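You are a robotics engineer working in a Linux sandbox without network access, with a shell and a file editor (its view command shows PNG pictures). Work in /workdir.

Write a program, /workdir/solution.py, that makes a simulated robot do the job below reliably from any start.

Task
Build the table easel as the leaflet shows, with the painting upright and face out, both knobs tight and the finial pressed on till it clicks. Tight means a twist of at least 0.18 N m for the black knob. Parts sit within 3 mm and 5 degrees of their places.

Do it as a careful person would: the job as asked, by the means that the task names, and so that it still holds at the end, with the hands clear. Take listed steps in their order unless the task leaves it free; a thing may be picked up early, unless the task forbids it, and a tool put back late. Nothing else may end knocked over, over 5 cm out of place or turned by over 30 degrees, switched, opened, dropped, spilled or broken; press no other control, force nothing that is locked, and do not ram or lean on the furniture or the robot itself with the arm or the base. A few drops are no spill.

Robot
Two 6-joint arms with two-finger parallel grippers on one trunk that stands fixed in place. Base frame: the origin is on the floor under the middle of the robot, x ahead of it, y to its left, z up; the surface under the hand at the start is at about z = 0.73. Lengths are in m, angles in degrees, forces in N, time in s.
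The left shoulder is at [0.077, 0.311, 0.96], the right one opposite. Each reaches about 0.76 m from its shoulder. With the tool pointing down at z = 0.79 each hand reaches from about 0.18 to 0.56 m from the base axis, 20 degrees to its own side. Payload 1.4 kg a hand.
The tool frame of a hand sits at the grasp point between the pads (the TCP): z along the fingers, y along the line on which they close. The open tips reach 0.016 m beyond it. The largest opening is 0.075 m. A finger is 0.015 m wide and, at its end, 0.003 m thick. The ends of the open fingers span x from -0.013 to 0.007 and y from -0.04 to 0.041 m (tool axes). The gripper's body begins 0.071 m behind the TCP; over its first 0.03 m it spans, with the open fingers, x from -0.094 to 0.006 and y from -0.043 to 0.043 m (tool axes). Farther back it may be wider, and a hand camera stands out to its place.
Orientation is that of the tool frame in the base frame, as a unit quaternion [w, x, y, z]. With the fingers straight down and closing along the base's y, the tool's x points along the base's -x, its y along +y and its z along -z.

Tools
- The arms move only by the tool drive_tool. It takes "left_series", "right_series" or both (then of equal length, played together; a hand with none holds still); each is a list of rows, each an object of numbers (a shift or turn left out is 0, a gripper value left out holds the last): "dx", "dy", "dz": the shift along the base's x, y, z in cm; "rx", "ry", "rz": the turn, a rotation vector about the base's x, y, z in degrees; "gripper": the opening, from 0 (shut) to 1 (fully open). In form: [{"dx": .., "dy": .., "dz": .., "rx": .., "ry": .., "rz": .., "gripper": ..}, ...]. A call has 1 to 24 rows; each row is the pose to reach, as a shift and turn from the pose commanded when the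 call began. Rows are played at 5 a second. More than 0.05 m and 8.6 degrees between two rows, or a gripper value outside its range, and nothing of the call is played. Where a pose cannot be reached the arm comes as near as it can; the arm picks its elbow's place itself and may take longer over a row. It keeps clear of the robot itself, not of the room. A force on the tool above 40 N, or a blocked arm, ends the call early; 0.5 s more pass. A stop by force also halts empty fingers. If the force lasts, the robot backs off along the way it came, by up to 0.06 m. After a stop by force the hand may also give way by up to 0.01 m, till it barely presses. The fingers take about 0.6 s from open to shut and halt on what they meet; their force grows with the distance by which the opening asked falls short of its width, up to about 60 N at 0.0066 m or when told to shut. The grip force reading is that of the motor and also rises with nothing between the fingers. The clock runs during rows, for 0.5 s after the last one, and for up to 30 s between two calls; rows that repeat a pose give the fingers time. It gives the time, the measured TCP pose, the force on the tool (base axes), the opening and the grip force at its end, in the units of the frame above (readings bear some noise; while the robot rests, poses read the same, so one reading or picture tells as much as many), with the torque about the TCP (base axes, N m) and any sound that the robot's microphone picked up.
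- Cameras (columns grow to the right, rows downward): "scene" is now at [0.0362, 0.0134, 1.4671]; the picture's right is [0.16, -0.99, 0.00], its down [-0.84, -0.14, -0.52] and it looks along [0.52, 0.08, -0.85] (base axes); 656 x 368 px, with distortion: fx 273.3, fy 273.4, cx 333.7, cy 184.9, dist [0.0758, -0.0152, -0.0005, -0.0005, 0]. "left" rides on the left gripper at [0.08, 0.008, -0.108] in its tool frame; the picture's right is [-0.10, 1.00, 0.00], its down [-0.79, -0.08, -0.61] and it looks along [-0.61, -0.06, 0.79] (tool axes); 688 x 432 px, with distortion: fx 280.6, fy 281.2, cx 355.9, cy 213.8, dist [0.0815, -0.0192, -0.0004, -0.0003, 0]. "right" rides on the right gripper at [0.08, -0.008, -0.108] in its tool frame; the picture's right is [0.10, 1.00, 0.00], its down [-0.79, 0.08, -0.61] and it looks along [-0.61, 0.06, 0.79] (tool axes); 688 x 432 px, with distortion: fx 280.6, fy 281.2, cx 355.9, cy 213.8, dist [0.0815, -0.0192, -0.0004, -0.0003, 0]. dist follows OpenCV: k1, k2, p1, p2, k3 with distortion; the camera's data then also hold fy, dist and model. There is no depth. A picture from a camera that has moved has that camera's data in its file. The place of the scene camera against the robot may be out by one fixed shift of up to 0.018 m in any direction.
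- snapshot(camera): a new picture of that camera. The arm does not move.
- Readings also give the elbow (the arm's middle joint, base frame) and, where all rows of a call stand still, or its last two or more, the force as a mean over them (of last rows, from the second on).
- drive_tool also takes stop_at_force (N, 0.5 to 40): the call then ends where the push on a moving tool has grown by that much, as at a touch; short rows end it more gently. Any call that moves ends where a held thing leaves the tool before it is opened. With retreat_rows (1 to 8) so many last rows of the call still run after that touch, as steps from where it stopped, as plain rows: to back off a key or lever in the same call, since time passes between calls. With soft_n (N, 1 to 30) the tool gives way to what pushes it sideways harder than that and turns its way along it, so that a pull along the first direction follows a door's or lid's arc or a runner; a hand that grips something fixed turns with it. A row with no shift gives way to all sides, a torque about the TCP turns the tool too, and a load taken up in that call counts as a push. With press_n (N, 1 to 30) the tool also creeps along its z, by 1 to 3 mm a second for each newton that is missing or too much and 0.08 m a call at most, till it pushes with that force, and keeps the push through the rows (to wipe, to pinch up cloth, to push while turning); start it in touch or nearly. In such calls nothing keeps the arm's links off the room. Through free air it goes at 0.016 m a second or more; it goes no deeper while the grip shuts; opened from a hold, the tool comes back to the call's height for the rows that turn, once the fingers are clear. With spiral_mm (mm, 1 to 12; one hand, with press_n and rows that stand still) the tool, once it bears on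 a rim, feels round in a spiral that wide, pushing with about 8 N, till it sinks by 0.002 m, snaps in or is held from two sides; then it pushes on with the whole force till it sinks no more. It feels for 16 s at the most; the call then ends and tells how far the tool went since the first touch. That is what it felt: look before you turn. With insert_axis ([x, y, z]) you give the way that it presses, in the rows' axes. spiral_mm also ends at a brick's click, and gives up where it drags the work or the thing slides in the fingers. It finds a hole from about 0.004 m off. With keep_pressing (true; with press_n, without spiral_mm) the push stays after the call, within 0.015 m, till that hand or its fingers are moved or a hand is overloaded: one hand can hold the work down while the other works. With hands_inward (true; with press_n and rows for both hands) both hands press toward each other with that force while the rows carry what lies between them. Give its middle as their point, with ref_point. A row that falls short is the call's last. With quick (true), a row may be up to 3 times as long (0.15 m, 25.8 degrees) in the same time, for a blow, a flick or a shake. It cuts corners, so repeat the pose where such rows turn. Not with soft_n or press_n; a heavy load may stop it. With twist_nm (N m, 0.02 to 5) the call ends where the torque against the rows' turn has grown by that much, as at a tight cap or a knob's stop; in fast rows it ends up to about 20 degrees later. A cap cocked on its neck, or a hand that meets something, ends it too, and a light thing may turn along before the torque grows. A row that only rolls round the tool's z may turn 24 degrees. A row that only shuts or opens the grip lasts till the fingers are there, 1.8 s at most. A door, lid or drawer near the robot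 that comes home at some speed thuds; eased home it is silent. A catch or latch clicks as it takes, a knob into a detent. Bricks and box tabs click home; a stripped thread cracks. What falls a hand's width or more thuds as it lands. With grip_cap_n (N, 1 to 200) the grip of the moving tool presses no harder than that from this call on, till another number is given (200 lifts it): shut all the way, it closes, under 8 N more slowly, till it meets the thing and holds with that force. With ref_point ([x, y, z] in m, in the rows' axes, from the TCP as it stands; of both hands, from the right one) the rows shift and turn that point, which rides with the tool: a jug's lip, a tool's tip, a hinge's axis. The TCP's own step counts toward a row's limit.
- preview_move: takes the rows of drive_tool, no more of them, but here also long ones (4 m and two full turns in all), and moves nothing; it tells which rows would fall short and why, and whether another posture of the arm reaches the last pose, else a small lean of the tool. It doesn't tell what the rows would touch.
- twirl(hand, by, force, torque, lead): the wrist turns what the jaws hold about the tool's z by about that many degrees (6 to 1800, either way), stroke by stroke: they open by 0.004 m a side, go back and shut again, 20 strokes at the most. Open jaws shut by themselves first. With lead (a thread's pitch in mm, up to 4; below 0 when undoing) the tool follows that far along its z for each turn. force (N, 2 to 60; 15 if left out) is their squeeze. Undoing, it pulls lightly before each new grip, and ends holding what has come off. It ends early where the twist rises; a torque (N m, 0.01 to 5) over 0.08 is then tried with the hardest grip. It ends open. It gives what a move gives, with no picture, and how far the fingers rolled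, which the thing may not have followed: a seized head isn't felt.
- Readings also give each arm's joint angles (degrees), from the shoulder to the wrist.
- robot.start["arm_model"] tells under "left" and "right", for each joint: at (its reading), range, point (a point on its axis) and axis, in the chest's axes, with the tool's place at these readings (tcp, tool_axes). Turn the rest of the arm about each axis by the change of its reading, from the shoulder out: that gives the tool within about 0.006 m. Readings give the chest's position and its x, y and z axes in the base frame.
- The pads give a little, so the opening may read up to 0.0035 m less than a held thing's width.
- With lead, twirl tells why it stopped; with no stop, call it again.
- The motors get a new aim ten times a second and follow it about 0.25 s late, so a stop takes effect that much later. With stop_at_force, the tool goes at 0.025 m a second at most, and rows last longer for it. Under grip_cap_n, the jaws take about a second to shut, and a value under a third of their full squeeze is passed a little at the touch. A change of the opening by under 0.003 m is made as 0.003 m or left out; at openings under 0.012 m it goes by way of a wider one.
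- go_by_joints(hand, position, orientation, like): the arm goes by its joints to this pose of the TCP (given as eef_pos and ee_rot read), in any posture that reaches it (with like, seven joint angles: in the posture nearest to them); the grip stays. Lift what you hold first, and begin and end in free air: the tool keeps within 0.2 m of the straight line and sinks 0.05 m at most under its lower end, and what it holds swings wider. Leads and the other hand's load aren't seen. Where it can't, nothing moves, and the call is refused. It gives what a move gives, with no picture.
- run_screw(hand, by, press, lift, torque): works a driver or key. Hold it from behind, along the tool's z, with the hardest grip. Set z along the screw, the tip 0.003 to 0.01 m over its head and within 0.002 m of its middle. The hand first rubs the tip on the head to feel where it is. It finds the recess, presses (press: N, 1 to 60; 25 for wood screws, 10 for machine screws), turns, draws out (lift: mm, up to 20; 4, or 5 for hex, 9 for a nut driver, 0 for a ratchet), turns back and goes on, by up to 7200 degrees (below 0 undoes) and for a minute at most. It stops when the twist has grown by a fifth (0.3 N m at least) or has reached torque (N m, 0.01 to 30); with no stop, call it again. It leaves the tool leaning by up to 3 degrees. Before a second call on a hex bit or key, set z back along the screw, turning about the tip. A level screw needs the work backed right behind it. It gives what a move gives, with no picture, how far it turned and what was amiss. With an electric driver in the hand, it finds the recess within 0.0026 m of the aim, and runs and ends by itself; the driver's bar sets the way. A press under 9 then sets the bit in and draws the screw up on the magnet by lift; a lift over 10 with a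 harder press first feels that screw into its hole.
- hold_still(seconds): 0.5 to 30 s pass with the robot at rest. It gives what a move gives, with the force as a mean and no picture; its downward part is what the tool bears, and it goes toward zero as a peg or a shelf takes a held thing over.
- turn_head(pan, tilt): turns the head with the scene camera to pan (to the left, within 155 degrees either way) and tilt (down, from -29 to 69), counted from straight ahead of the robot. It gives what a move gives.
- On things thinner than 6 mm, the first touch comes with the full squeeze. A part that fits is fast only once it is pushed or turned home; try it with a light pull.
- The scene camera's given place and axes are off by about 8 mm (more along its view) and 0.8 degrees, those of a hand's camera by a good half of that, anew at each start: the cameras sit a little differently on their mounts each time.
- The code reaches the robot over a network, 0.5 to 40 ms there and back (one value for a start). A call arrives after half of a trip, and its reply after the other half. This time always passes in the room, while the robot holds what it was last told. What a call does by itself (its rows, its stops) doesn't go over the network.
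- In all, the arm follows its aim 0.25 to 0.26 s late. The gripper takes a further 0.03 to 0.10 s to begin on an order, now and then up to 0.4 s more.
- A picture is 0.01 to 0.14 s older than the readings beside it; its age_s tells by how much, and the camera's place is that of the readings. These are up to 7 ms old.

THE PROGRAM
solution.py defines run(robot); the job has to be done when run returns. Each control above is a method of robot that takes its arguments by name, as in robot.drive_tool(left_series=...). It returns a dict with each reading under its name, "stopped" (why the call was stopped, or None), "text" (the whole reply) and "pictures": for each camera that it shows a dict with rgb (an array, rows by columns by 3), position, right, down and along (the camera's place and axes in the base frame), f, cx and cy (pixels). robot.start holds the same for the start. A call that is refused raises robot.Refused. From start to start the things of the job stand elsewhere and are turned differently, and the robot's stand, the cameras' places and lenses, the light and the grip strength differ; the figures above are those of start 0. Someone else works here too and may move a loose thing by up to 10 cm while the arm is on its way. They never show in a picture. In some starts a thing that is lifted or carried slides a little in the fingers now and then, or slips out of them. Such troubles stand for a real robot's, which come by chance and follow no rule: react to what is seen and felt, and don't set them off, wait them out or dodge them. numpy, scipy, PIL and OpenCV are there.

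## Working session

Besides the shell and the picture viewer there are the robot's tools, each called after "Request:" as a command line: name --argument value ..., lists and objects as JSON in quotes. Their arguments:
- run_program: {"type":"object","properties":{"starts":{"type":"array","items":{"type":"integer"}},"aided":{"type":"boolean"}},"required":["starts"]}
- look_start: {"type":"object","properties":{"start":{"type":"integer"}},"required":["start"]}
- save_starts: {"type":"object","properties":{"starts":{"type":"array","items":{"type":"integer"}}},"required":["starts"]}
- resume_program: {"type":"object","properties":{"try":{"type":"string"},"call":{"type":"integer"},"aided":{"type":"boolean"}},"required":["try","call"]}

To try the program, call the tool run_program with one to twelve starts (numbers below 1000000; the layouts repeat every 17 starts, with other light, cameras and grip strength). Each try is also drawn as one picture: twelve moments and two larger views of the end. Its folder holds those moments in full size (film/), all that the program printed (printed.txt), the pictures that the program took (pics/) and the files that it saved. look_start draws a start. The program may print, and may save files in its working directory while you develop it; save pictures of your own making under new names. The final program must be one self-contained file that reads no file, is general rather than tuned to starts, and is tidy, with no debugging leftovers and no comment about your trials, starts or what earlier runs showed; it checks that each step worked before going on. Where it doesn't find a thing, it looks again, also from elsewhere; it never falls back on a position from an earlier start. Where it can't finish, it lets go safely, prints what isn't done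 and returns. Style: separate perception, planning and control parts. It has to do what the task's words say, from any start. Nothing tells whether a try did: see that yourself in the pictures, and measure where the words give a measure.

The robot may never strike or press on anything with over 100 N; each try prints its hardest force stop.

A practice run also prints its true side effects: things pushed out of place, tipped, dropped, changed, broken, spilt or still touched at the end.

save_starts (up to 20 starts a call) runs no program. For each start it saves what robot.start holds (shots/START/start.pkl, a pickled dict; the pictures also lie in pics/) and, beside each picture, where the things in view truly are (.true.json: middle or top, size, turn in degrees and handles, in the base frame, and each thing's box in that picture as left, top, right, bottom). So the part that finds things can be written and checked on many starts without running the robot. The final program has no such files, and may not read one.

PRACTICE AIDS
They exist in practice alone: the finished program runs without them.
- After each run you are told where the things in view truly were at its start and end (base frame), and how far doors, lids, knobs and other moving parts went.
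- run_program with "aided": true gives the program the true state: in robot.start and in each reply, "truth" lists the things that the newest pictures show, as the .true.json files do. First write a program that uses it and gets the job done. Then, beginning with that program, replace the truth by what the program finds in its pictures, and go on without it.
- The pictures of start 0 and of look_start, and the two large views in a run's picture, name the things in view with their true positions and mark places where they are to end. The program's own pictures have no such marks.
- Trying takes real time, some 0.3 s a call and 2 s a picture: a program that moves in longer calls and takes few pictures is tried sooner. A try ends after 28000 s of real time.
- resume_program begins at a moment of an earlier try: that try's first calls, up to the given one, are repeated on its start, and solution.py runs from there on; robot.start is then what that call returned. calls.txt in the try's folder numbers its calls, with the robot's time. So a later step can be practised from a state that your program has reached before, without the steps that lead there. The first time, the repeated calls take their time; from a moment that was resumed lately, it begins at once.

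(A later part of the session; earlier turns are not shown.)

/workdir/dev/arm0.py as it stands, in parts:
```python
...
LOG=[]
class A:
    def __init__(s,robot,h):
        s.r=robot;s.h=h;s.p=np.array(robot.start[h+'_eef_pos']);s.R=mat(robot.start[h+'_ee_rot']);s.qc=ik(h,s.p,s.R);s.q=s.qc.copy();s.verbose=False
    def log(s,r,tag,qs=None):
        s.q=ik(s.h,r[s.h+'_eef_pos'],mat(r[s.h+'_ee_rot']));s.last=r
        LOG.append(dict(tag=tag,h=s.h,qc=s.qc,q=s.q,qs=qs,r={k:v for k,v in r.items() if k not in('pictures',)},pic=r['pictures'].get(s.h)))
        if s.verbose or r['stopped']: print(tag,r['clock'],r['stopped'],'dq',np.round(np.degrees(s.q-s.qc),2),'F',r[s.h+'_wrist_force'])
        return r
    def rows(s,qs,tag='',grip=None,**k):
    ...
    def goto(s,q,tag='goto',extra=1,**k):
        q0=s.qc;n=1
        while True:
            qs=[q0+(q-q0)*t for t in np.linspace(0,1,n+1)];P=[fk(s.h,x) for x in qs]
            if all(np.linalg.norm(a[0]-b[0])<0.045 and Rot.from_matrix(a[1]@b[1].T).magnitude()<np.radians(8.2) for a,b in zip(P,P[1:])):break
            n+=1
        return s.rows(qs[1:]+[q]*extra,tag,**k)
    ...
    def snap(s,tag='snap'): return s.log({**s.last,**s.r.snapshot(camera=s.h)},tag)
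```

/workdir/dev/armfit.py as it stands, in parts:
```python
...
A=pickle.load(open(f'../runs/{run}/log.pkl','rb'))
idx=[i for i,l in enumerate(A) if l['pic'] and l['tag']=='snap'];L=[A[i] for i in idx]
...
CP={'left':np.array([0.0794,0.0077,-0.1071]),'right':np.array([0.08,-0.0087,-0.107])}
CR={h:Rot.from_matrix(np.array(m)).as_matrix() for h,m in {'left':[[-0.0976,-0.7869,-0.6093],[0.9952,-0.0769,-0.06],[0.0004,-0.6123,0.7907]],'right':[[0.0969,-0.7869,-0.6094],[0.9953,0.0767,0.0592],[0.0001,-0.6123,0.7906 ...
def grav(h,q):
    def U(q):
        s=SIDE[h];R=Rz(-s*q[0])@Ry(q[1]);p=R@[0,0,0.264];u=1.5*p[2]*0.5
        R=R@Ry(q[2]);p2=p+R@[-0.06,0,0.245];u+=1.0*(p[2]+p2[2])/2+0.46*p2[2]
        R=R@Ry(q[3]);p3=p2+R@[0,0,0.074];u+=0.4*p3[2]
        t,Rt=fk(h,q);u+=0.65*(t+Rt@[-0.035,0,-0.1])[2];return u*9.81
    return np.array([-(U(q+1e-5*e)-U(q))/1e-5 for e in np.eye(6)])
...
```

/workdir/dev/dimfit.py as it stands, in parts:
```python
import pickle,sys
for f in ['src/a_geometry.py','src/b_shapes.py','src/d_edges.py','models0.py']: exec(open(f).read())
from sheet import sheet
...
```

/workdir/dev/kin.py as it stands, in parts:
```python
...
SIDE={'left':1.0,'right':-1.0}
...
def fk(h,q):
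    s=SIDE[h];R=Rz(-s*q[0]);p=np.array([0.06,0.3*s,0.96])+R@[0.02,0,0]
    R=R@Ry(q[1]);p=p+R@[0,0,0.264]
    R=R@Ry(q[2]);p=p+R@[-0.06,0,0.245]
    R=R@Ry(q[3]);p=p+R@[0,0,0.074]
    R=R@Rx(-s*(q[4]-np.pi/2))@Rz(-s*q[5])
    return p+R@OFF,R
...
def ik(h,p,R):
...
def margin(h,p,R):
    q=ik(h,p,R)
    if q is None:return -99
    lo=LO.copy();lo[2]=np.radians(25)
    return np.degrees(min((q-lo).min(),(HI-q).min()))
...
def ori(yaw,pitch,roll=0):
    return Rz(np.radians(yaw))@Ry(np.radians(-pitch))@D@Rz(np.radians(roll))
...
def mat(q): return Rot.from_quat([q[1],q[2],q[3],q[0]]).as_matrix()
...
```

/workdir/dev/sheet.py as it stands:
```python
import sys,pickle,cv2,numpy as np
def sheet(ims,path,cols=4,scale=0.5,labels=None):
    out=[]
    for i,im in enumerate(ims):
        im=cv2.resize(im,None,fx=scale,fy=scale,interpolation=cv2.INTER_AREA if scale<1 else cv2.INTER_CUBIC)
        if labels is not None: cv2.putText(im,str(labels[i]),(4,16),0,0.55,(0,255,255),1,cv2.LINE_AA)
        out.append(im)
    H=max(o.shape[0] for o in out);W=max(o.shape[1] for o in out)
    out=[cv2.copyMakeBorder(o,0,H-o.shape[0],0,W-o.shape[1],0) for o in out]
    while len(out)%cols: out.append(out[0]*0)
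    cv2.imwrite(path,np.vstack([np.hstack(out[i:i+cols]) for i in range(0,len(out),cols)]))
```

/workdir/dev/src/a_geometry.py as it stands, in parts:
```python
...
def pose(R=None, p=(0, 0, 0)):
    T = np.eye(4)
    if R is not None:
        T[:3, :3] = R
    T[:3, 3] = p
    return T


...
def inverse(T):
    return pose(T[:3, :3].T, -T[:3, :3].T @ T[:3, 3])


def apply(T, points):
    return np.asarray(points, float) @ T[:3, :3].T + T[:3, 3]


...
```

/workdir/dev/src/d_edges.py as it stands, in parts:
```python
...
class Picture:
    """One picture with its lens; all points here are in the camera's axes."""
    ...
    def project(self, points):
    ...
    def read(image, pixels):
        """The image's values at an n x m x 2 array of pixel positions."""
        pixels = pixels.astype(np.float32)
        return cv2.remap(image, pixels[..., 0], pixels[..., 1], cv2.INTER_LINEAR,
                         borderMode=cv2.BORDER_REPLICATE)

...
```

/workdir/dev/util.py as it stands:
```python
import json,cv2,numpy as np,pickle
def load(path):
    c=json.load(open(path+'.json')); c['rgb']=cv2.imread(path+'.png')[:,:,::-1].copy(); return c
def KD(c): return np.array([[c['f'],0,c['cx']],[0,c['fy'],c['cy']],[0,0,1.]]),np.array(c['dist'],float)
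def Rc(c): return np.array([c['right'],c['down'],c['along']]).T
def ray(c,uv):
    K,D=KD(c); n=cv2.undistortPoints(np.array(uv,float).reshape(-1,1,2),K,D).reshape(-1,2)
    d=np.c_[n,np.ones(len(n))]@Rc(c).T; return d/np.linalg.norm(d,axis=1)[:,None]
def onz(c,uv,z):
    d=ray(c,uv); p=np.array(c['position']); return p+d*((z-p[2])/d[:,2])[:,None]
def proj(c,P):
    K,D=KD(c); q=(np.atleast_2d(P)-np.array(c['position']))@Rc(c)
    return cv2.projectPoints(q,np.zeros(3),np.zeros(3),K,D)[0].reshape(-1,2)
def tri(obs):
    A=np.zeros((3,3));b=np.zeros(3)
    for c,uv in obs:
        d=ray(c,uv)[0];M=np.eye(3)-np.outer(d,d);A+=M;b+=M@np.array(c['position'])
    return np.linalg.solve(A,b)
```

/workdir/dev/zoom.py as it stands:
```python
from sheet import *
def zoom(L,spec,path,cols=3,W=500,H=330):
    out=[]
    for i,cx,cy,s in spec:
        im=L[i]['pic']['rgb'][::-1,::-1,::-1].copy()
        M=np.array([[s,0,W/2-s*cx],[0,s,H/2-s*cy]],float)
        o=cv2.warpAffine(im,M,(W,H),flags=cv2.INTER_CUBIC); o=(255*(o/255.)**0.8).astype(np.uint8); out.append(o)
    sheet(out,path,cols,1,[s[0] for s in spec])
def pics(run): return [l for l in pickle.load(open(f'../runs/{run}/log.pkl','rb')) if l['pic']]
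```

View /tmp/l0.png

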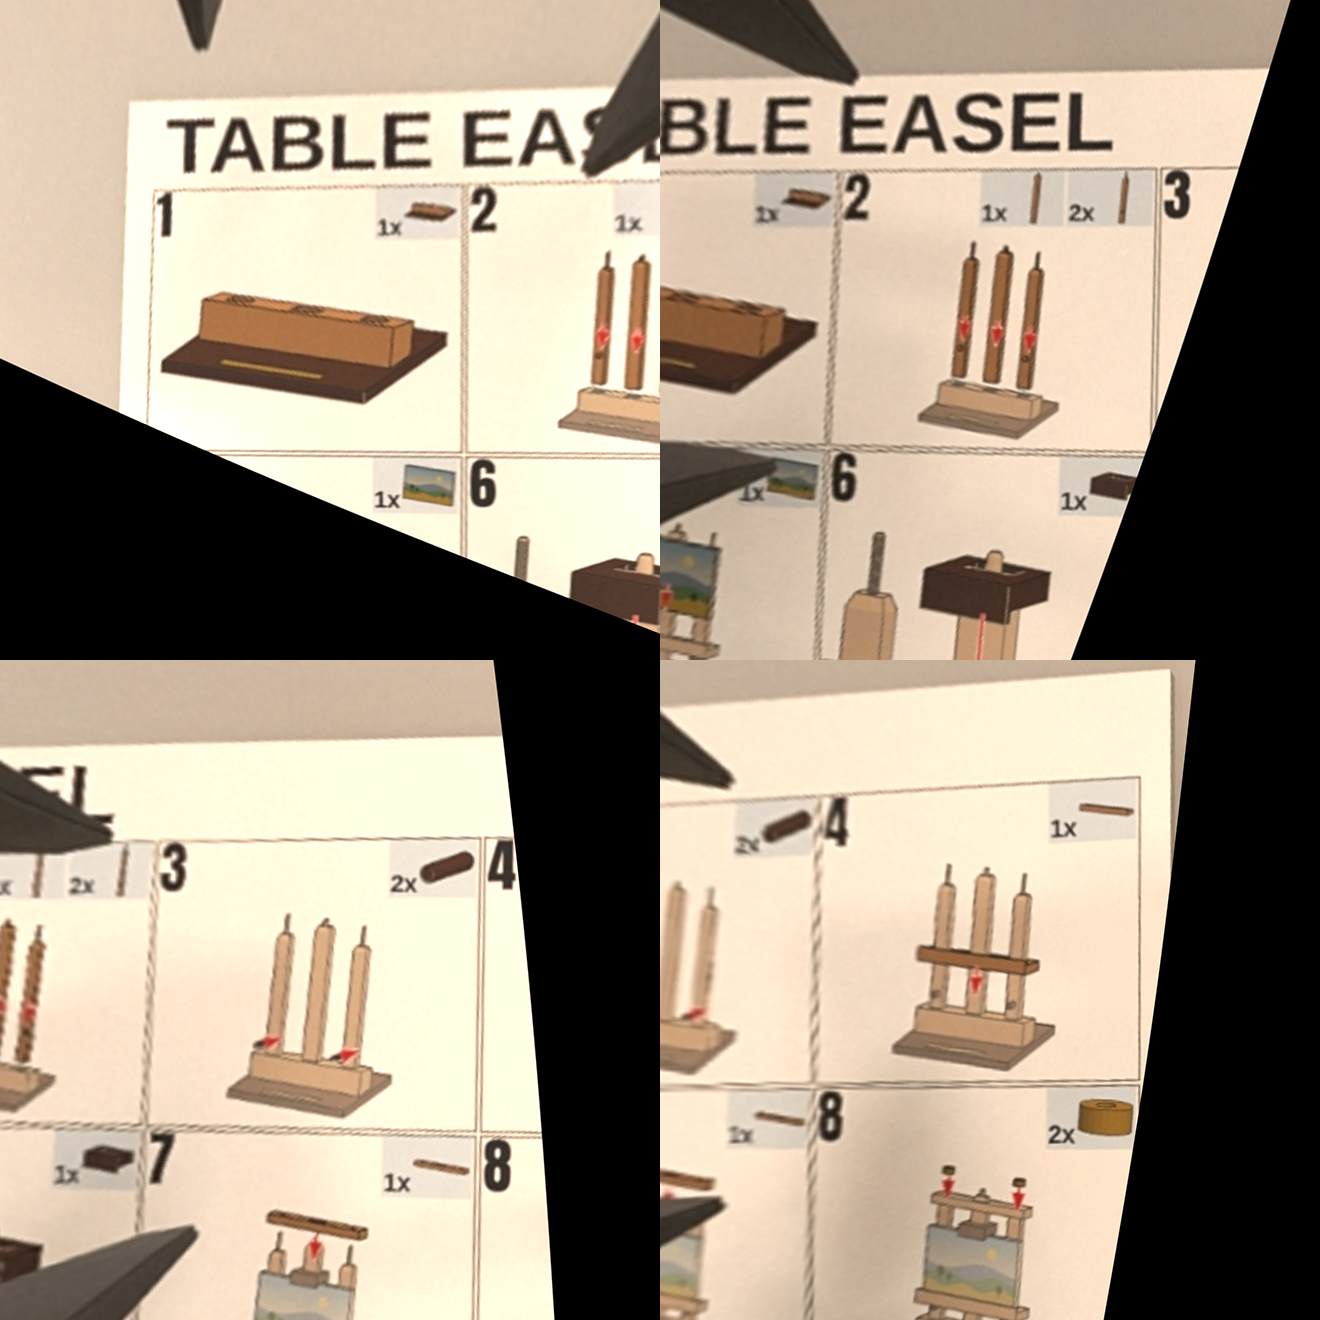

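```bash
cd /workdir/dev && cat > /tmp/c.py <<'E'
import sys;sys.path.insert(0,'/workdir/dev')
from util import *
import glob
BL=np.array([0.690,0.515,0.73]);BR=np.array([0.738,0.088,0.73]);TL=np.array([0.822,0.52,1.01])
u=BR-BL;v=TL-BL;v-=u*(v@u)/(u@u)
fs=sorted(glob.glob('../runs/004_start0/pics/*_left.png'))[1:]
k=0;ims={}
for fv in [0.76,0.47,0.18]:
  for fu in [0.14,0.38,0.62,0.86]:
    c=load(fs[k][:-4]);k+=1
    cen=BL+u*fu+v*fv
    a,b=np.meshgrid(np.linspace(-.085,.085,1980),np.linspace(.085,-.085,1980))
    P=cen+a[...,None]*u/np.linalg.norm(u)+b[...,None]*v/np.linalg.norm(v)
    m=proj(c,P.reshape(-1,3)).reshape(1980,1980,2).astype(np.float32)
    im=cv2.remap(c['rgb'][:,:,::-1].copy(),m[...,0],m[...,1],cv2.INTER_CUBIC)
    ims[k-1]=im
    if k==4: break
  break
a=ims[3][500:1300,600:1300];b=ims[2][650:1450,600:1300]
cv2.imwrite('/tmp/a0.png',np.hstack([b,a]))
E
python /tmp/c.py
```

```text
(no output)
```

View /tmp/a0.png

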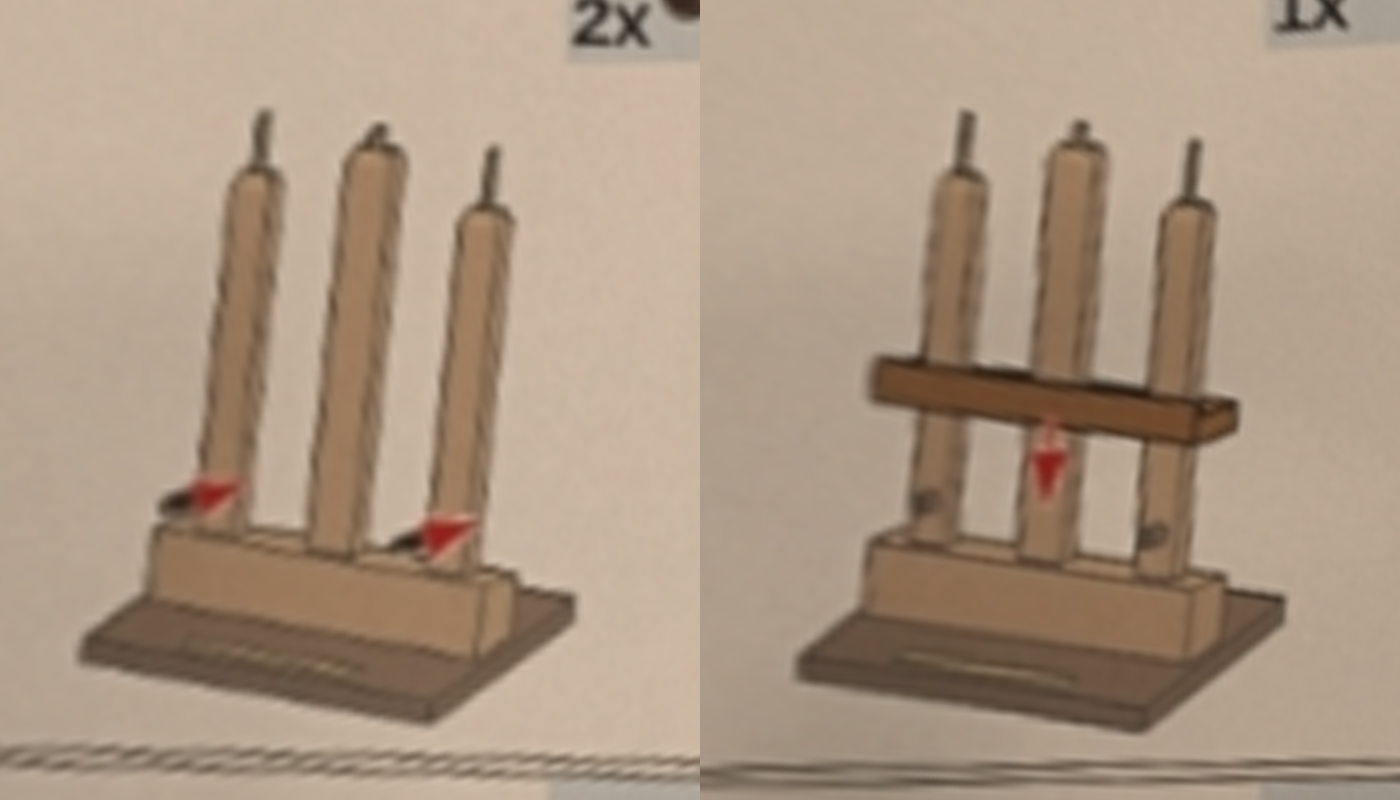

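View /tmp/l2.png

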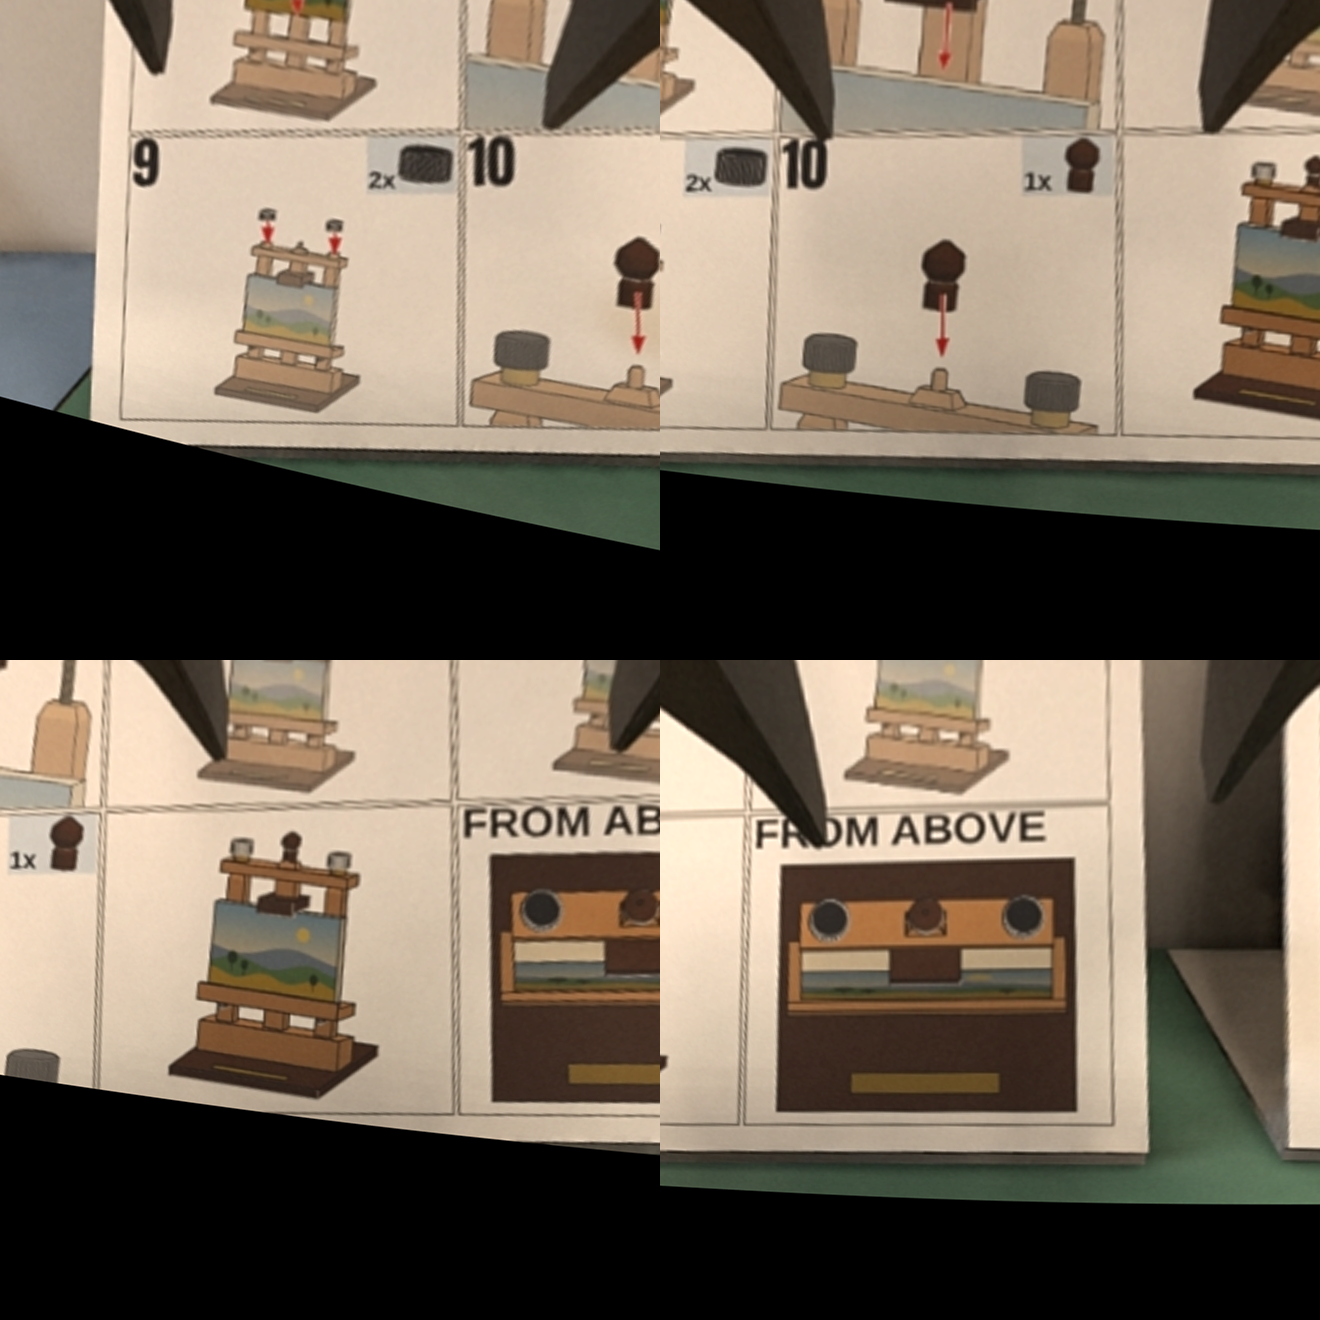

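```bash
cd /workdir/dev
cat > /tmp/c.py <<'E'
import sys;sys.path.insert(0,'/workdir/dev')
from zoom import *
import os;os.chdir('/workdir/dev')
L=pics('008_start0')
print(len(L),[(i,l['h'],l['tag']) for i,l in enumerate(L)][63:])
ims=[(255*(l['pic']['rgb'][::-1,::-1,::-1]/255.)**0.6).astype(np.uint8) for l in L[65:]]
sheet(ims,'/tmp/a0.png',3,0.72,list(range(65,len(L))))
E
python /tmp/c.py; python -c "import mujoco" ; python -c "import numba"; which gcc cc
```

```text
72 [(63, 'right', 'snap'), (64, 'right', 'snap'), (65, 'right', 'grip'), (66, 'right', 'grip'), (67, 'right', 'grip'), (68, 'right', 'grip'), (69, 'left', 'grip'), (70, 'right', 'grip'), (71, 'left', 'grip')]Traceback (most recent call last):
  File "<string>", line 1, in <module>
    import numba
ModuleNotFoundError: No module named 'numba'
which: no gcc in (/usr/local/sbin:/usr/local/bin:/usr/sbin:/usr/bin:/sbin:/bin)
which: no cc in (/usr/local/sbin:/usr/local/bin:/usr/sbin:/usr/bin:/sbin:/bin)
```

View /tmp/a0.png

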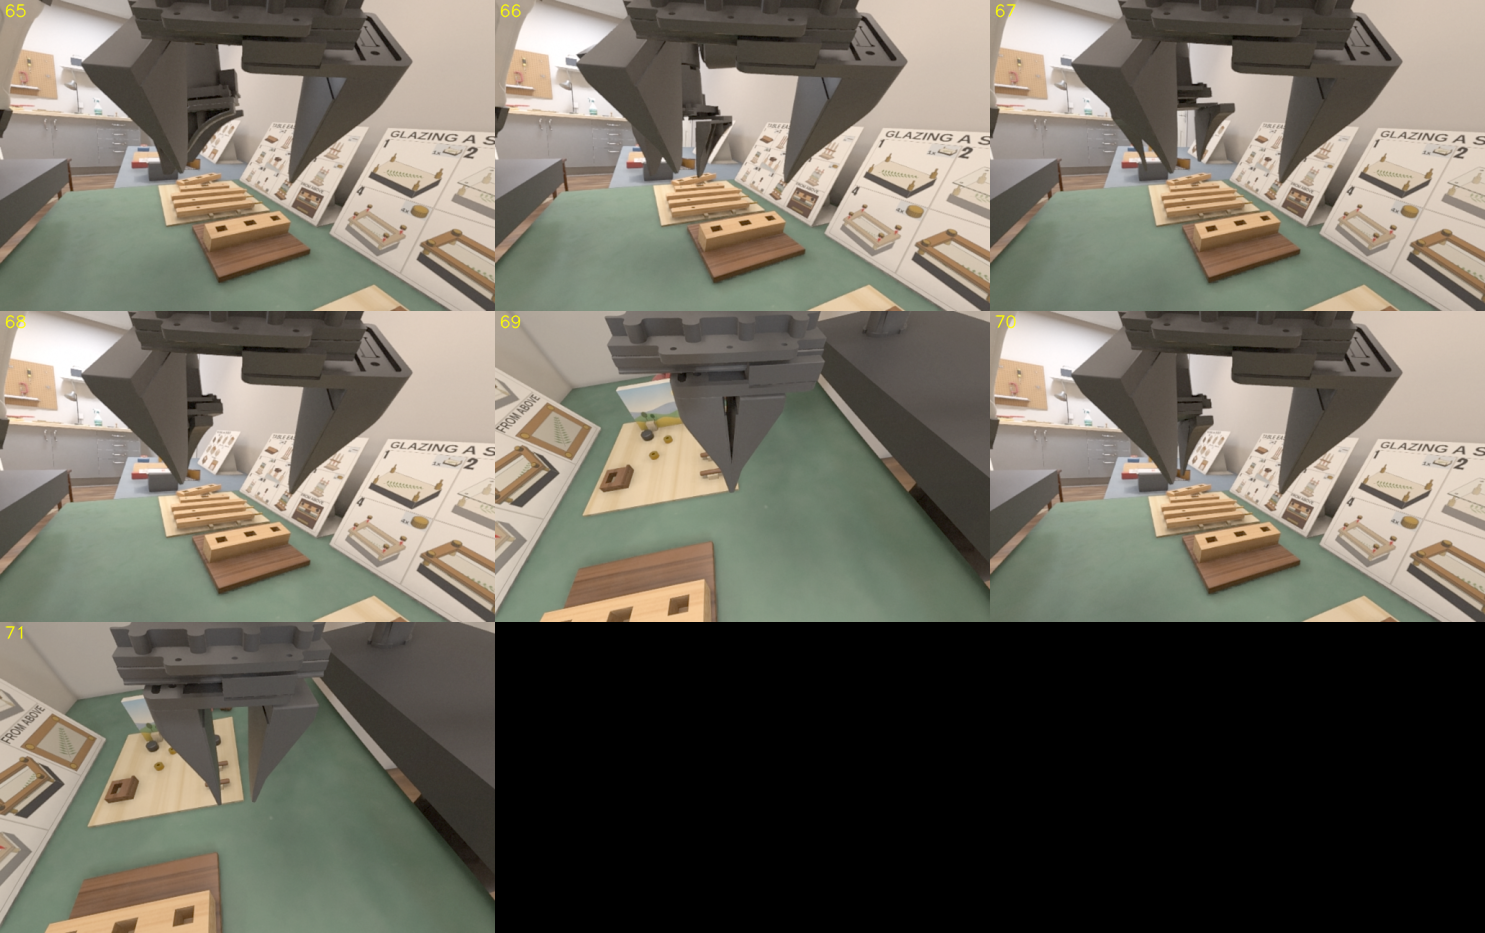

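```bash
cd /workdir/dev && cat > armfit2.py <<'E'
import sys,pickle,numpy as np
from kin import *
from scipy.optimize import least_squares
np.set_printoptions(precision=2,suppress=True,linewidth=170)
exec(open('armfit.py').read().split("good=")[0])
F=pickle.load(open('fit.pkl','rb'));good=[i for i in F['use'] if cnt[i]>=50]
C=F['cams']
Gv=[grav(l['h'],l['q']) for l in L]
def lastdir(i):
    l=A[idx[i]];return np.sign(l['qc']-l['q'])
Dv=[lastdir(i) for i in range(len(L))]
def model(x,i,use):
    l=L[i];h=l['h'];k=7+(0 if h=='left' else 12);p=x[k:k+12].reshape(2,6);q=l['q'];s=x[31:].reshape(-1,6)
    if use[4] and h=='right': s=s[4:]
    dq=np.radians(p[0]+use[0]*s[0]*Gv[i]+use[1]*s[1]*np.tanh(Gv[i]/0.03)+use[2]*s[2]*Dv[i]+use[3]*s[3]*q)
    t,R=fk(h,q+dq);return t+R@(CP[h]+p[1,:3]*1e-3),R@Rot.from_rotvec(np.radians(p[1,3:])).as_matrix()@CR[h],R
def res(x,use,raw=False):
    Q=Rot.from_rotvec(np.radians(x[3:6])).as_matrix();o=[];c0=np.array([0.5,0,0.8])
    for i in good:
        c,R,Rt=model(x,i,use);cs=c0+Q@(C[i][:3,3]-c0)*(1+x[6]*0.01)+x[:3]*1e-3
        o.append(np.r_[(cs-c)*1000,Rot.from_matrix(Rt.T@Q@C[i][:3,:3]@R.T@Rt).as_rotvec(degrees=True)])
    o=np.array(o)
    if raw:return o
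    return np.r_[(o*[2,2,2,10,10,10]).ravel(),x[:7]*[2,2,2,10,10,10,10],x[7:]*0.2]
if __name__=='__main__':
  for use in [(1,0,0,0,0),(1,1,0,0,0),(1,1,1,0,0),(1,1,1,1,0),(1,1,1,0,1),(1,1,1,1,1)]:
    r=least_squares(res,np.zeros(31+48),args=(use,),loss='soft_l1');o=res(r.x,use,True)
    print(use,o.std(0),r.x[:7]);
    if use in[(1,1,1,0,0),(1,1,1,0,1),(1,1,1,1,1)]:print(np.c_[r.x[7:19].reshape(2,6),r.x[19:31].reshape(2,6)]);print(np.c_[r.x[31:55].reshape(4,6),r.x[55:].reshape(4,6)])
  print(np.std(Gv,0),np.mean(Gv,0))
E
time python armfit2.py
```

```text
(1, 0, 0, 0, 0) [0.51 1.01 0.57 0.12 0.1  0.15] [-10.29  -0.51  -6.24   0.02   0.98  -0.18   0.21]
(1, 1, 0, 0, 0) [0.43 1.04 0.57 0.11 0.09 0.14] [-10.23  -0.42  -6.02   0.02   0.98  -0.16   0.22]
(1, 1, 1, 0, 0) [0.39 0.67 0.34 0.09 0.09 0.1 ] [-10.14  -0.27  -5.56   0.03   1.    -0.14   0.15]
[[ 0.25  0.09 -0.05  1.63  0.56 -0.48 -0.21  0.03  0.31  1.4  -0.67 -2.06]
 [ 3.19  0.01 -5.72  0.21 -0.04  0.54  1.81 -0.5  -0.16  0.54 -0.34 -0.41]]
[[ 0.    0.05 -0.02  0.37  0.56 -0.78  0.    0.    0.    0.    0.    0.  ]
 [-0.    0.12  0.26  0.16  0.08  0.02  0.    0.    0.    0.    0.    0.  ]
 [-0.13 -0.09 -0.01 -0.01 -0.07 -0.1   0.    0.    0.    0.    0.    0.  ]
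 [ 0.    0.    0.    0.    0.    0.    0.    0.    0.    0.    0.    0.  ]]
(1, 1, 1, 1, 0) [0.37 0.66 0.34 0.09 0.09 0.1 ] [-10.03  -0.33  -5.6    0.03   1.02  -0.14   0.22]
(1, 1, 1, 0, 1) [0.41 0.66 0.32 0.08 0.08 0.1 ] [-10.02  -0.14  -5.31   0.02   0.98  -0.13   0.16]
[[ 0.23  0.13  0.08  1.62  0.55 -0.47 -0.21 -0.02  0.37  1.41 -0.71 -2.04]
 [ 3.13  0.05 -5.78  0.22 -0.06  0.55  1.91 -0.53 -0.29  0.55 -0.27 -0.44]]
[[-0.    0.04 -0.01  0.36  0.67 -1.68  0.    0.07 -0.06  0.32 -0.22 -0.87]
 [-0.    0.13  0.08  0.14  0.04  0.1  -0.   -0.02  0.37  0.16  0.29 -0.06]
 [-0.13 -0.07 -0.02 -0.03 -0.1  -0.09 -0.11 -0.11 -0.    0.01  0.11 -0.12]
 [-0.   -0.   -0.   -0.   -0.    0.    0.    0.    0.    0.    0.    0.  ]]
(1, 1, 1, 1, 1) [0.39 0.66 0.32 0.08 0.08 0.09] [-9.84 -0.32 -5.01  0.02  0.95 -0.14  0.23]
[[ 0.23  0.03 -0.26  1.74  0.32 -0.46 -0.26 -0.19  0.51  1.56  0.53 -1.99]
 [ 3.27  0.13 -5.55  0.22 -0.04  0.58  2.02 -0.72 -0.09  0.54 -0.32 -0.52]]
[[ 0.    0.05  0.04  0.29  1.1  -1.73  0.    0.13 -0.11  0.28 -2.58 -0.35]
 [ 0.    0.03 -0.26  0.15  0.03  0.13 -0.   -0.19  0.51  0.17  0.32 -0.07]
 [-0.13 -0.08 -0.03 -0.03 -0.1  -0.11 -0.12 -0.1   0.    0.01  0.15 -0.09]
 [ 0.07  0.17  0.23  0.04  0.15  0.04  0.07 -0.42 -0.06 -0.09 -0.78 -0.01]]
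[0.   2.51 0.77 0.31 0.17 0.02] [ 0.    9.75  4.5   0.36 -0.04 -0.  ]
real	0m58.600s
user	1m3.973s
sys	0m0.322s
```

```bash
cd /workdir/dev && cat > plan_grip.py <<'E'
from kin import *
import json
rng=np.random.default_rng(1)
CP=np.array([0.08,-0.0087,-0.107]);CR=Rot.from_matrix(np.array([[0.0969,-0.7869,-0.6094],[0.9953,0.0767,0.0592],[0.0001,-0.6123,0.7906]])).as_matrix()
def pts(h,q):
    p,R=fk(h,q);return p+np.array([[0,0,0],[-0.04,0,-0.08],[-0.04,0,-0.16],[0.07,0,-0.11]])@R.T
def rq(h,n):
    out=[]
    while len(out)<n:
        q=np.radians([rng.uniform(0,70),rng.uniform(-30,50),rng.uniform(50,140),rng.uniform(-75,75),rng.uniform(20,160),rng.uniform(-110,110)])
        P=pts(h,q)
        if P[:,2].min()>0.93 and P[:,0].min()>0.24 and P[:,0].max()<0.56 and (P[:,1]*SIDE[h]).min()>-0.03 and P[:,2].max()<1.3: out.append(q)
    return np.array(out)
QL=rq('left',3000);QR=rq('right',6000)
TL=[fk('left',q) for q in QL];TR=[fk('right',q) for q in QR]
cl=np.array([p+R@[-0.02,0,-0.05] for p,R in TL]);RL=np.array([R for p,R in TL])
cr=np.array([p+R@CP for p,R in TR]);RR=np.array([R@CR for p,R in TR])
PL=np.array([pts('left',q) for q in QL]);PR=np.array([pts('right',q) for q in QR])
want=[(0,1,0),(0,-1,0),(1,0,0.2),(-1,0,0.1),(0,0,1),(0.6,0.6,0.5),(-0.6,-0.6,0.5),(-0.6,0.6,0.3)]
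best=[(-9,)]*len(want)
for i in range(len(QL)):
    d=cl[i]-cr;dist=np.linalg.norm(d,axis=1);c=np.einsum('nij,ni->nj',RR,d)
    ok=np.flatnonzero((c[:,2]>0)&(dist>0.17)&(dist<0.26)&(abs(c[:,0]/c[:,2])<0.5)&(c[:,1]/c[:,2]<-0.3)&(c[:,1]/c[:,2]>-0.48))
    if not len(ok):continue
    ok=ok[np.linalg.norm(PR[ok][:,:,None]-PL[i][None,None],axis=3).min((1,2))>0.12]
    if not len(ok):continue
    v=-(d[ok]/dist[ok,None])@RL[i]
    for k,w in enumerate(want):
        s=v@w/np.linalg.norm(w)-0.3*dist[ok];j=s.argmax()
        if s[j]>best[k][0]:best[k]=(s[j],i,ok[j],v[j],dist[ok[j]])
for b in best:print(np.round(b[3],2),round(b[4],3),np.degrees(QL[b[1]]).round(),np.degrees(QR[b[2]]).round())
json.dump([[list(QL[b[1]]),list(QR[b[2]])] for b in best],open('gripviews.json','w'))
E
time python plan_grip.py
```

```text
[0.05 1.   0.08] 0.235 [  53.   11.  111.   39.  103. -107.] [ 20.  36.  59.  73.  39. -40.]
[ 0.1  -1.   -0.02] 0.207 [ 21.  24. 100.  -3.  59.  11.] [ 16.  17. 119. -50.  51.  95.]
[0.98 0.04 0.19] 0.254 [  4.  25. 100. -11.  43.  80.] [38. 12. 91.  7. 97. 20.]
[-0.99  0.05  0.1 ] 0.223 [ 40.  12. 121. -31.  88. -40.] [ 9. 31. 57. 62. 34. 62.]
[-0.07 -0.01  1.  ] 0.239 [ 23.   7. 120. -16.  31.   8.] [ 14.  -5. 137. -54.  35. -12.]
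[0.65 0.54 0.54] 0.252 [ 33.  -5. 139. -72.  93. 104.] [  22.  -23.  126.    7.   32. -109.]
[-0.6  -0.61  0.52] 0.224 [ 34.  28.  62.  69.  50. -11.] [ 24.  -6.  85.  73.  40. -75.]
[-0.61  0.7   0.38] 0.216 [ 40.  21.  91.   3.  96. -91.] [ 13.   9.  78.  31.  34. -72.]
real	0m5.017s
user	0m4.862s
sys	0m0.039s
```

```bash
cd /workdir/dev && python - <<'E'
import json
V=json.load(open('gripviews.json'))
src=open('kin.py').read()+open('arm0.py').read()+f"\nV={V}\n"+'''
def run(robot):
    l=A(robot,'left');r=A(robot,'right')
    home=np.radians([-25,0,90,70,90,0.])
    l.goto(home);r.goto(home)
    for k,(ql,qr) in enumerate(V):
        ql=np.array(ql);qr=np.array(qr)
        l.goto(np.r_[home[0],ql[1:]]);l.goto(ql,extra=2,grip=0.4)
        r.goto(np.r_[home[0],qr[1:]]);r.goto(qr,extra=3)
        r.snap('other')
        if k in (0,1,4): 
            LOG.append(dict(tag='scene',h='scene',r=r.last,pic=robot.snapshot(camera='scene')['pictures']['scene']))
        r.goto(np.r_[home[0],qr[1:]]);l.goto(np.r_[home[0],ql[1:]])
    for a in (l,r):
        a.goto(ik(a.h,[0.5,0.25*SIDE[a.h],1.15],ori(0,95)),extra=2)
        for g in (1,0.6,0.3,0):
            a.rows([a.qc]*5,grip=g);a.snap('own')
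    pickle.dump(LOG,open('log.pkl','wb'))
'''
open('../solution.py','w').write(src)
from kin import *
print(margin('left',[0.5,0.25,1.15],ori(0,95)))
E
python -m py_compile ../solution.py
```

```text
46.77710548817132
```

Request:
run_program --starts '[0]'

```text
start 0: the program ran to its end; ended at 166 s after 79 calls; force stops 0; side effects: none; picture: runs/011_start0/film.png
truly, at the start (base frame, m): easel base middle [0.535, 0.11, 0.756], turned -178.0 degrees; easel upright middle [0.531, 0.245, 0.752], turned -91.0 degrees; stop peg middle [0.433, -0.109, 0.749], turned -90.0 degrees; brass collar middle [0.539, -0.242, 0.74], turned -20.0 degrees; easel upright middle [0.532, 0.299, 0.752], turned -91.0 degrees; stop peg middle [0.433, -0.159, 0.749], turned -90.0 degrees; brass collar middle [0.565, -0.194, 0.74], turned -63.0 degrees; easel mast middle [0.534, 0.355, 0.752], turned -91.0 degrees; easel ledge middle [0.539, 0.519, 0.754], turned 26.0 degrees; top rail middle [0.529, 0.418, 0.751], turned -1.0 degrees; landscape painting middle [0.533, -0.309, 0.791], turned 180.0 degrees; canvas holder middle [0.63, -0.139, 0.746], turned 90.0 degrees; black knob middle [0.592, -0.267, 0.744], turned -49.0 degrees; black knob middle [0.436, -0.248, 0.744], turned -159.0 degrees; walnut finial middle [0.399, -0.396, 0.741], turned 69.0 degrees; red team shirt middle [0.516, -0.489, 0.765], its own corners (two of the hem, then the upper outer ends) [[0.436, -0.483, 0.732], [0.515, -0.463, 0.731], [0.534, -0.587, 0.731], [0.456, -0.416, 0.733]], the middle of its top edge [0.608, -0.541, 0.732], 18% lying open
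truly, at the end (base frame, m): easel base middle [0.535, 0.11, 0.756], turned -178.0 degrees; easel upright middle [0.531, 0.245, 0.752], turned -91.0 degrees; stop peg middle [0.433, -0.109, 0.749], turned -90.0 degrees; brass collar middle [0.539, -0.242, 0.74], turned -20.0 degrees; easel upright middle [0.532, 0.299, 0.752], turned -91.0 degrees; stop peg middle [0.433, -0.159, 0.749], turned -90.0 degrees; brass collar middle [0.565, -0.194, 0.74], turned -63.0 degrees; easel mast middle [0.534, 0.355, 0.752], turned -91.0 degrees; easel ledge middle [0.539, 0.519, 0.754], turned 26.0 degrees; top rail middle [0.529, 0.418, 0.751], turned -1.0 degrees; landscape painting middle [0.533, -0.309, 0.791], turned 180.0 degrees; canvas holder middle [0.63, -0.139, 0.746], turned 90.0 degrees; black knob middle [0.592, -0.267, 0.744], turned -49.0 degrees; black knob middle [0.436, -0.248, 0.744], turned -159.0 degrees; walnut finial middle [0.399, -0.396, 0.741], turned 69.0 degrees; fittings board middle [0.533, -0.209, 0.745], turned -90.0 degrees
```

```bash
cd /workdir/dev && cat > gripfit.py <<'E'
import sys,pickle,cv2
exec(open('src/a_geometry.py').read());exec(open('src/b_shapes.py').read());exec(open('src/d_edges.py').read())
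import kin
from sheet import sheet
exec(open('armfit.py').read().split("CP=")[1].split('good=')[0].join(['from kin import *\nCP=','']))
CAL={'left':[[0.25,0.09,-0.05,1.63,0.56,-0.48],[3.19,0.01,-5.72,0.21,-0.04,0.54]],'right':[[-0.21,0.03,0.31,1.4,-0.67,-2.06],[1.81,-0.5,-0.16,0.54,-0.34,-0.41]]}
def tool(h,q):
    G=grav(h,q);dq=np.radians(np.array(CAL[h][0])+np.array([0,.05,-.02,.37,.56,0])*G+np.array([0,.12,.26,.16,.08,0])*np.tanh(G/0.03))
    p,R=fk(h,q+dq);return pose(R,p)
def mount(h):
    c=np.array(CAL[h][1]);return pose(Rot.from_rotvec(np.radians(c[3:])).as_matrix()@CR[h],CP[h]+c[:3]*1e-3)
A=pickle.load(open('../runs/011_start0/log.pkl','rb'))
O=[l for l in A if l['tag']=='other']
def q_of(r,h): return ik(h,r[h+'_eef_pos'],mat(r[h+'_ee_rot']))
REL=[inverse(tool('right',l['q'])@mount('right'))@tool('left',q_of(l['r'],'left')) for l in O]
def rect(k,u,v,c,W=700,s=3.0,gam=0.55):
    """view k resampled on the tool plane c+a*u+b*v (mm)"""
    P=Picture(O[k]['pic']);a,b=np.meshgrid((np.arange(W)-W/2)/s,(np.arange(W)-W/2)/s)
    pts=(np.array(c)+a[...,None]*np.array(u)+b[...,None]*np.array(v))*1e-3
    im=P.read(P.rgb[:,:,::-1].copy(),P.project(apply(REL[k],pts)))
    im=(255*(im/255.)**gam).astype(np.uint8);g=im.copy()
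    for t in range(-300,301,20):
        x=int(W/2+(t-np.dot(c,u))*s);y=int(W/2+(t-np.dot(c,v))*s)
        cv2.line(g,(x,0),(x,W),(0,255,255) if t else (0,0,255));cv2.line(g,(0,y),(W,y),(0,255,255) if t else (0,0,255))
        cv2.putText(im,str(t),(x+1,W-4),0,0.35,(0,0,255));cv2.putText(im,str(t),(2,y-2),0,0.35,(0,0,255))
    return cv2.addWeighted(im,0.75,g,0.25,0)
if __name__=='__main__':
    sheet([(255*(l['pic']['rgb'][::-1,::-1,::-1]/255.)**0.6).astype(np.uint8) for l in O],'/tmp/a0.png',3,0.72,list(range(8)))
    for T in REL: print(inverse(T)[:3,3].round(3))
E
python gripfit.py
```

```text
[-0.014  0.242 -0.036]
[ 0.006 -0.202 -0.049]
[0.23  0.027 0.002]
[-0.258  0.016 -0.051]
[-0.051 -0.008  0.189]
[0.152 0.125 0.083]
[-0.159 -0.132  0.063]
[-0.151  0.171  0.012]
```

View /tmp/a0.png

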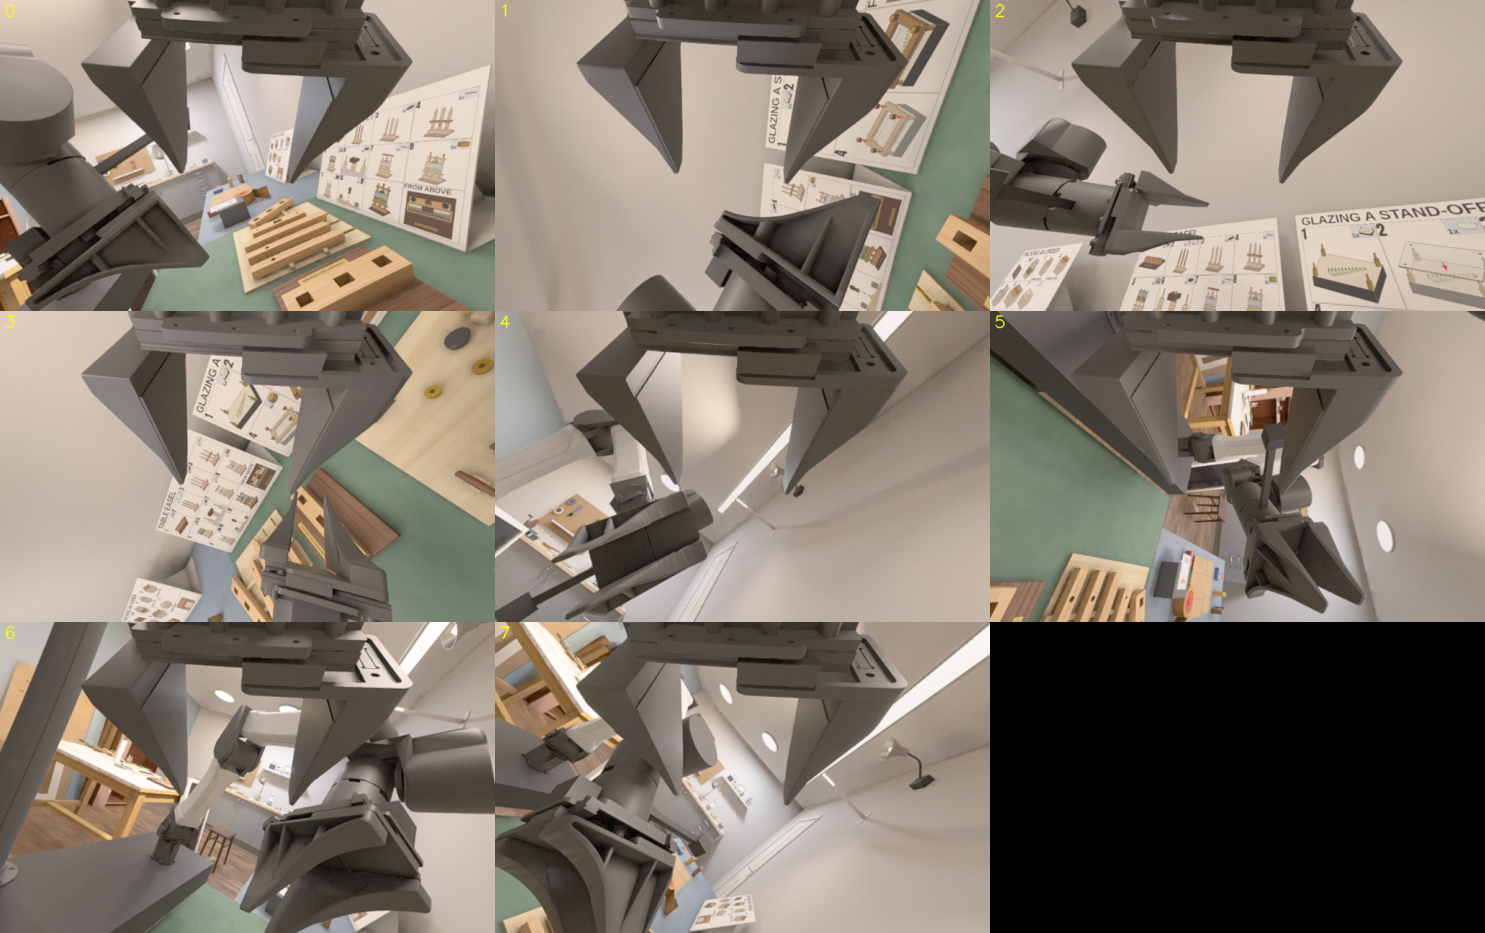

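```bash
cd /workdir/dev && cat > /tmp/c.py <<'E'
import os;os.chdir('/workdir/dev');import sys;sys.path.insert(0,'.')
from gripfit import *
ims=[rect(0,X,Z,(-20,15,-70),s=3.2),rect(1,X,Z,(-20,-15,-70),s=3.2),rect(2,Y,Z,(0,0,-70),s=3.2),rect(4,X,Y,(-10,0,-75),s=3.2)]
sheet(ims,'/tmp/a0.png',2,1)
E
python /tmp/c.py
```

```text
(no output)
```

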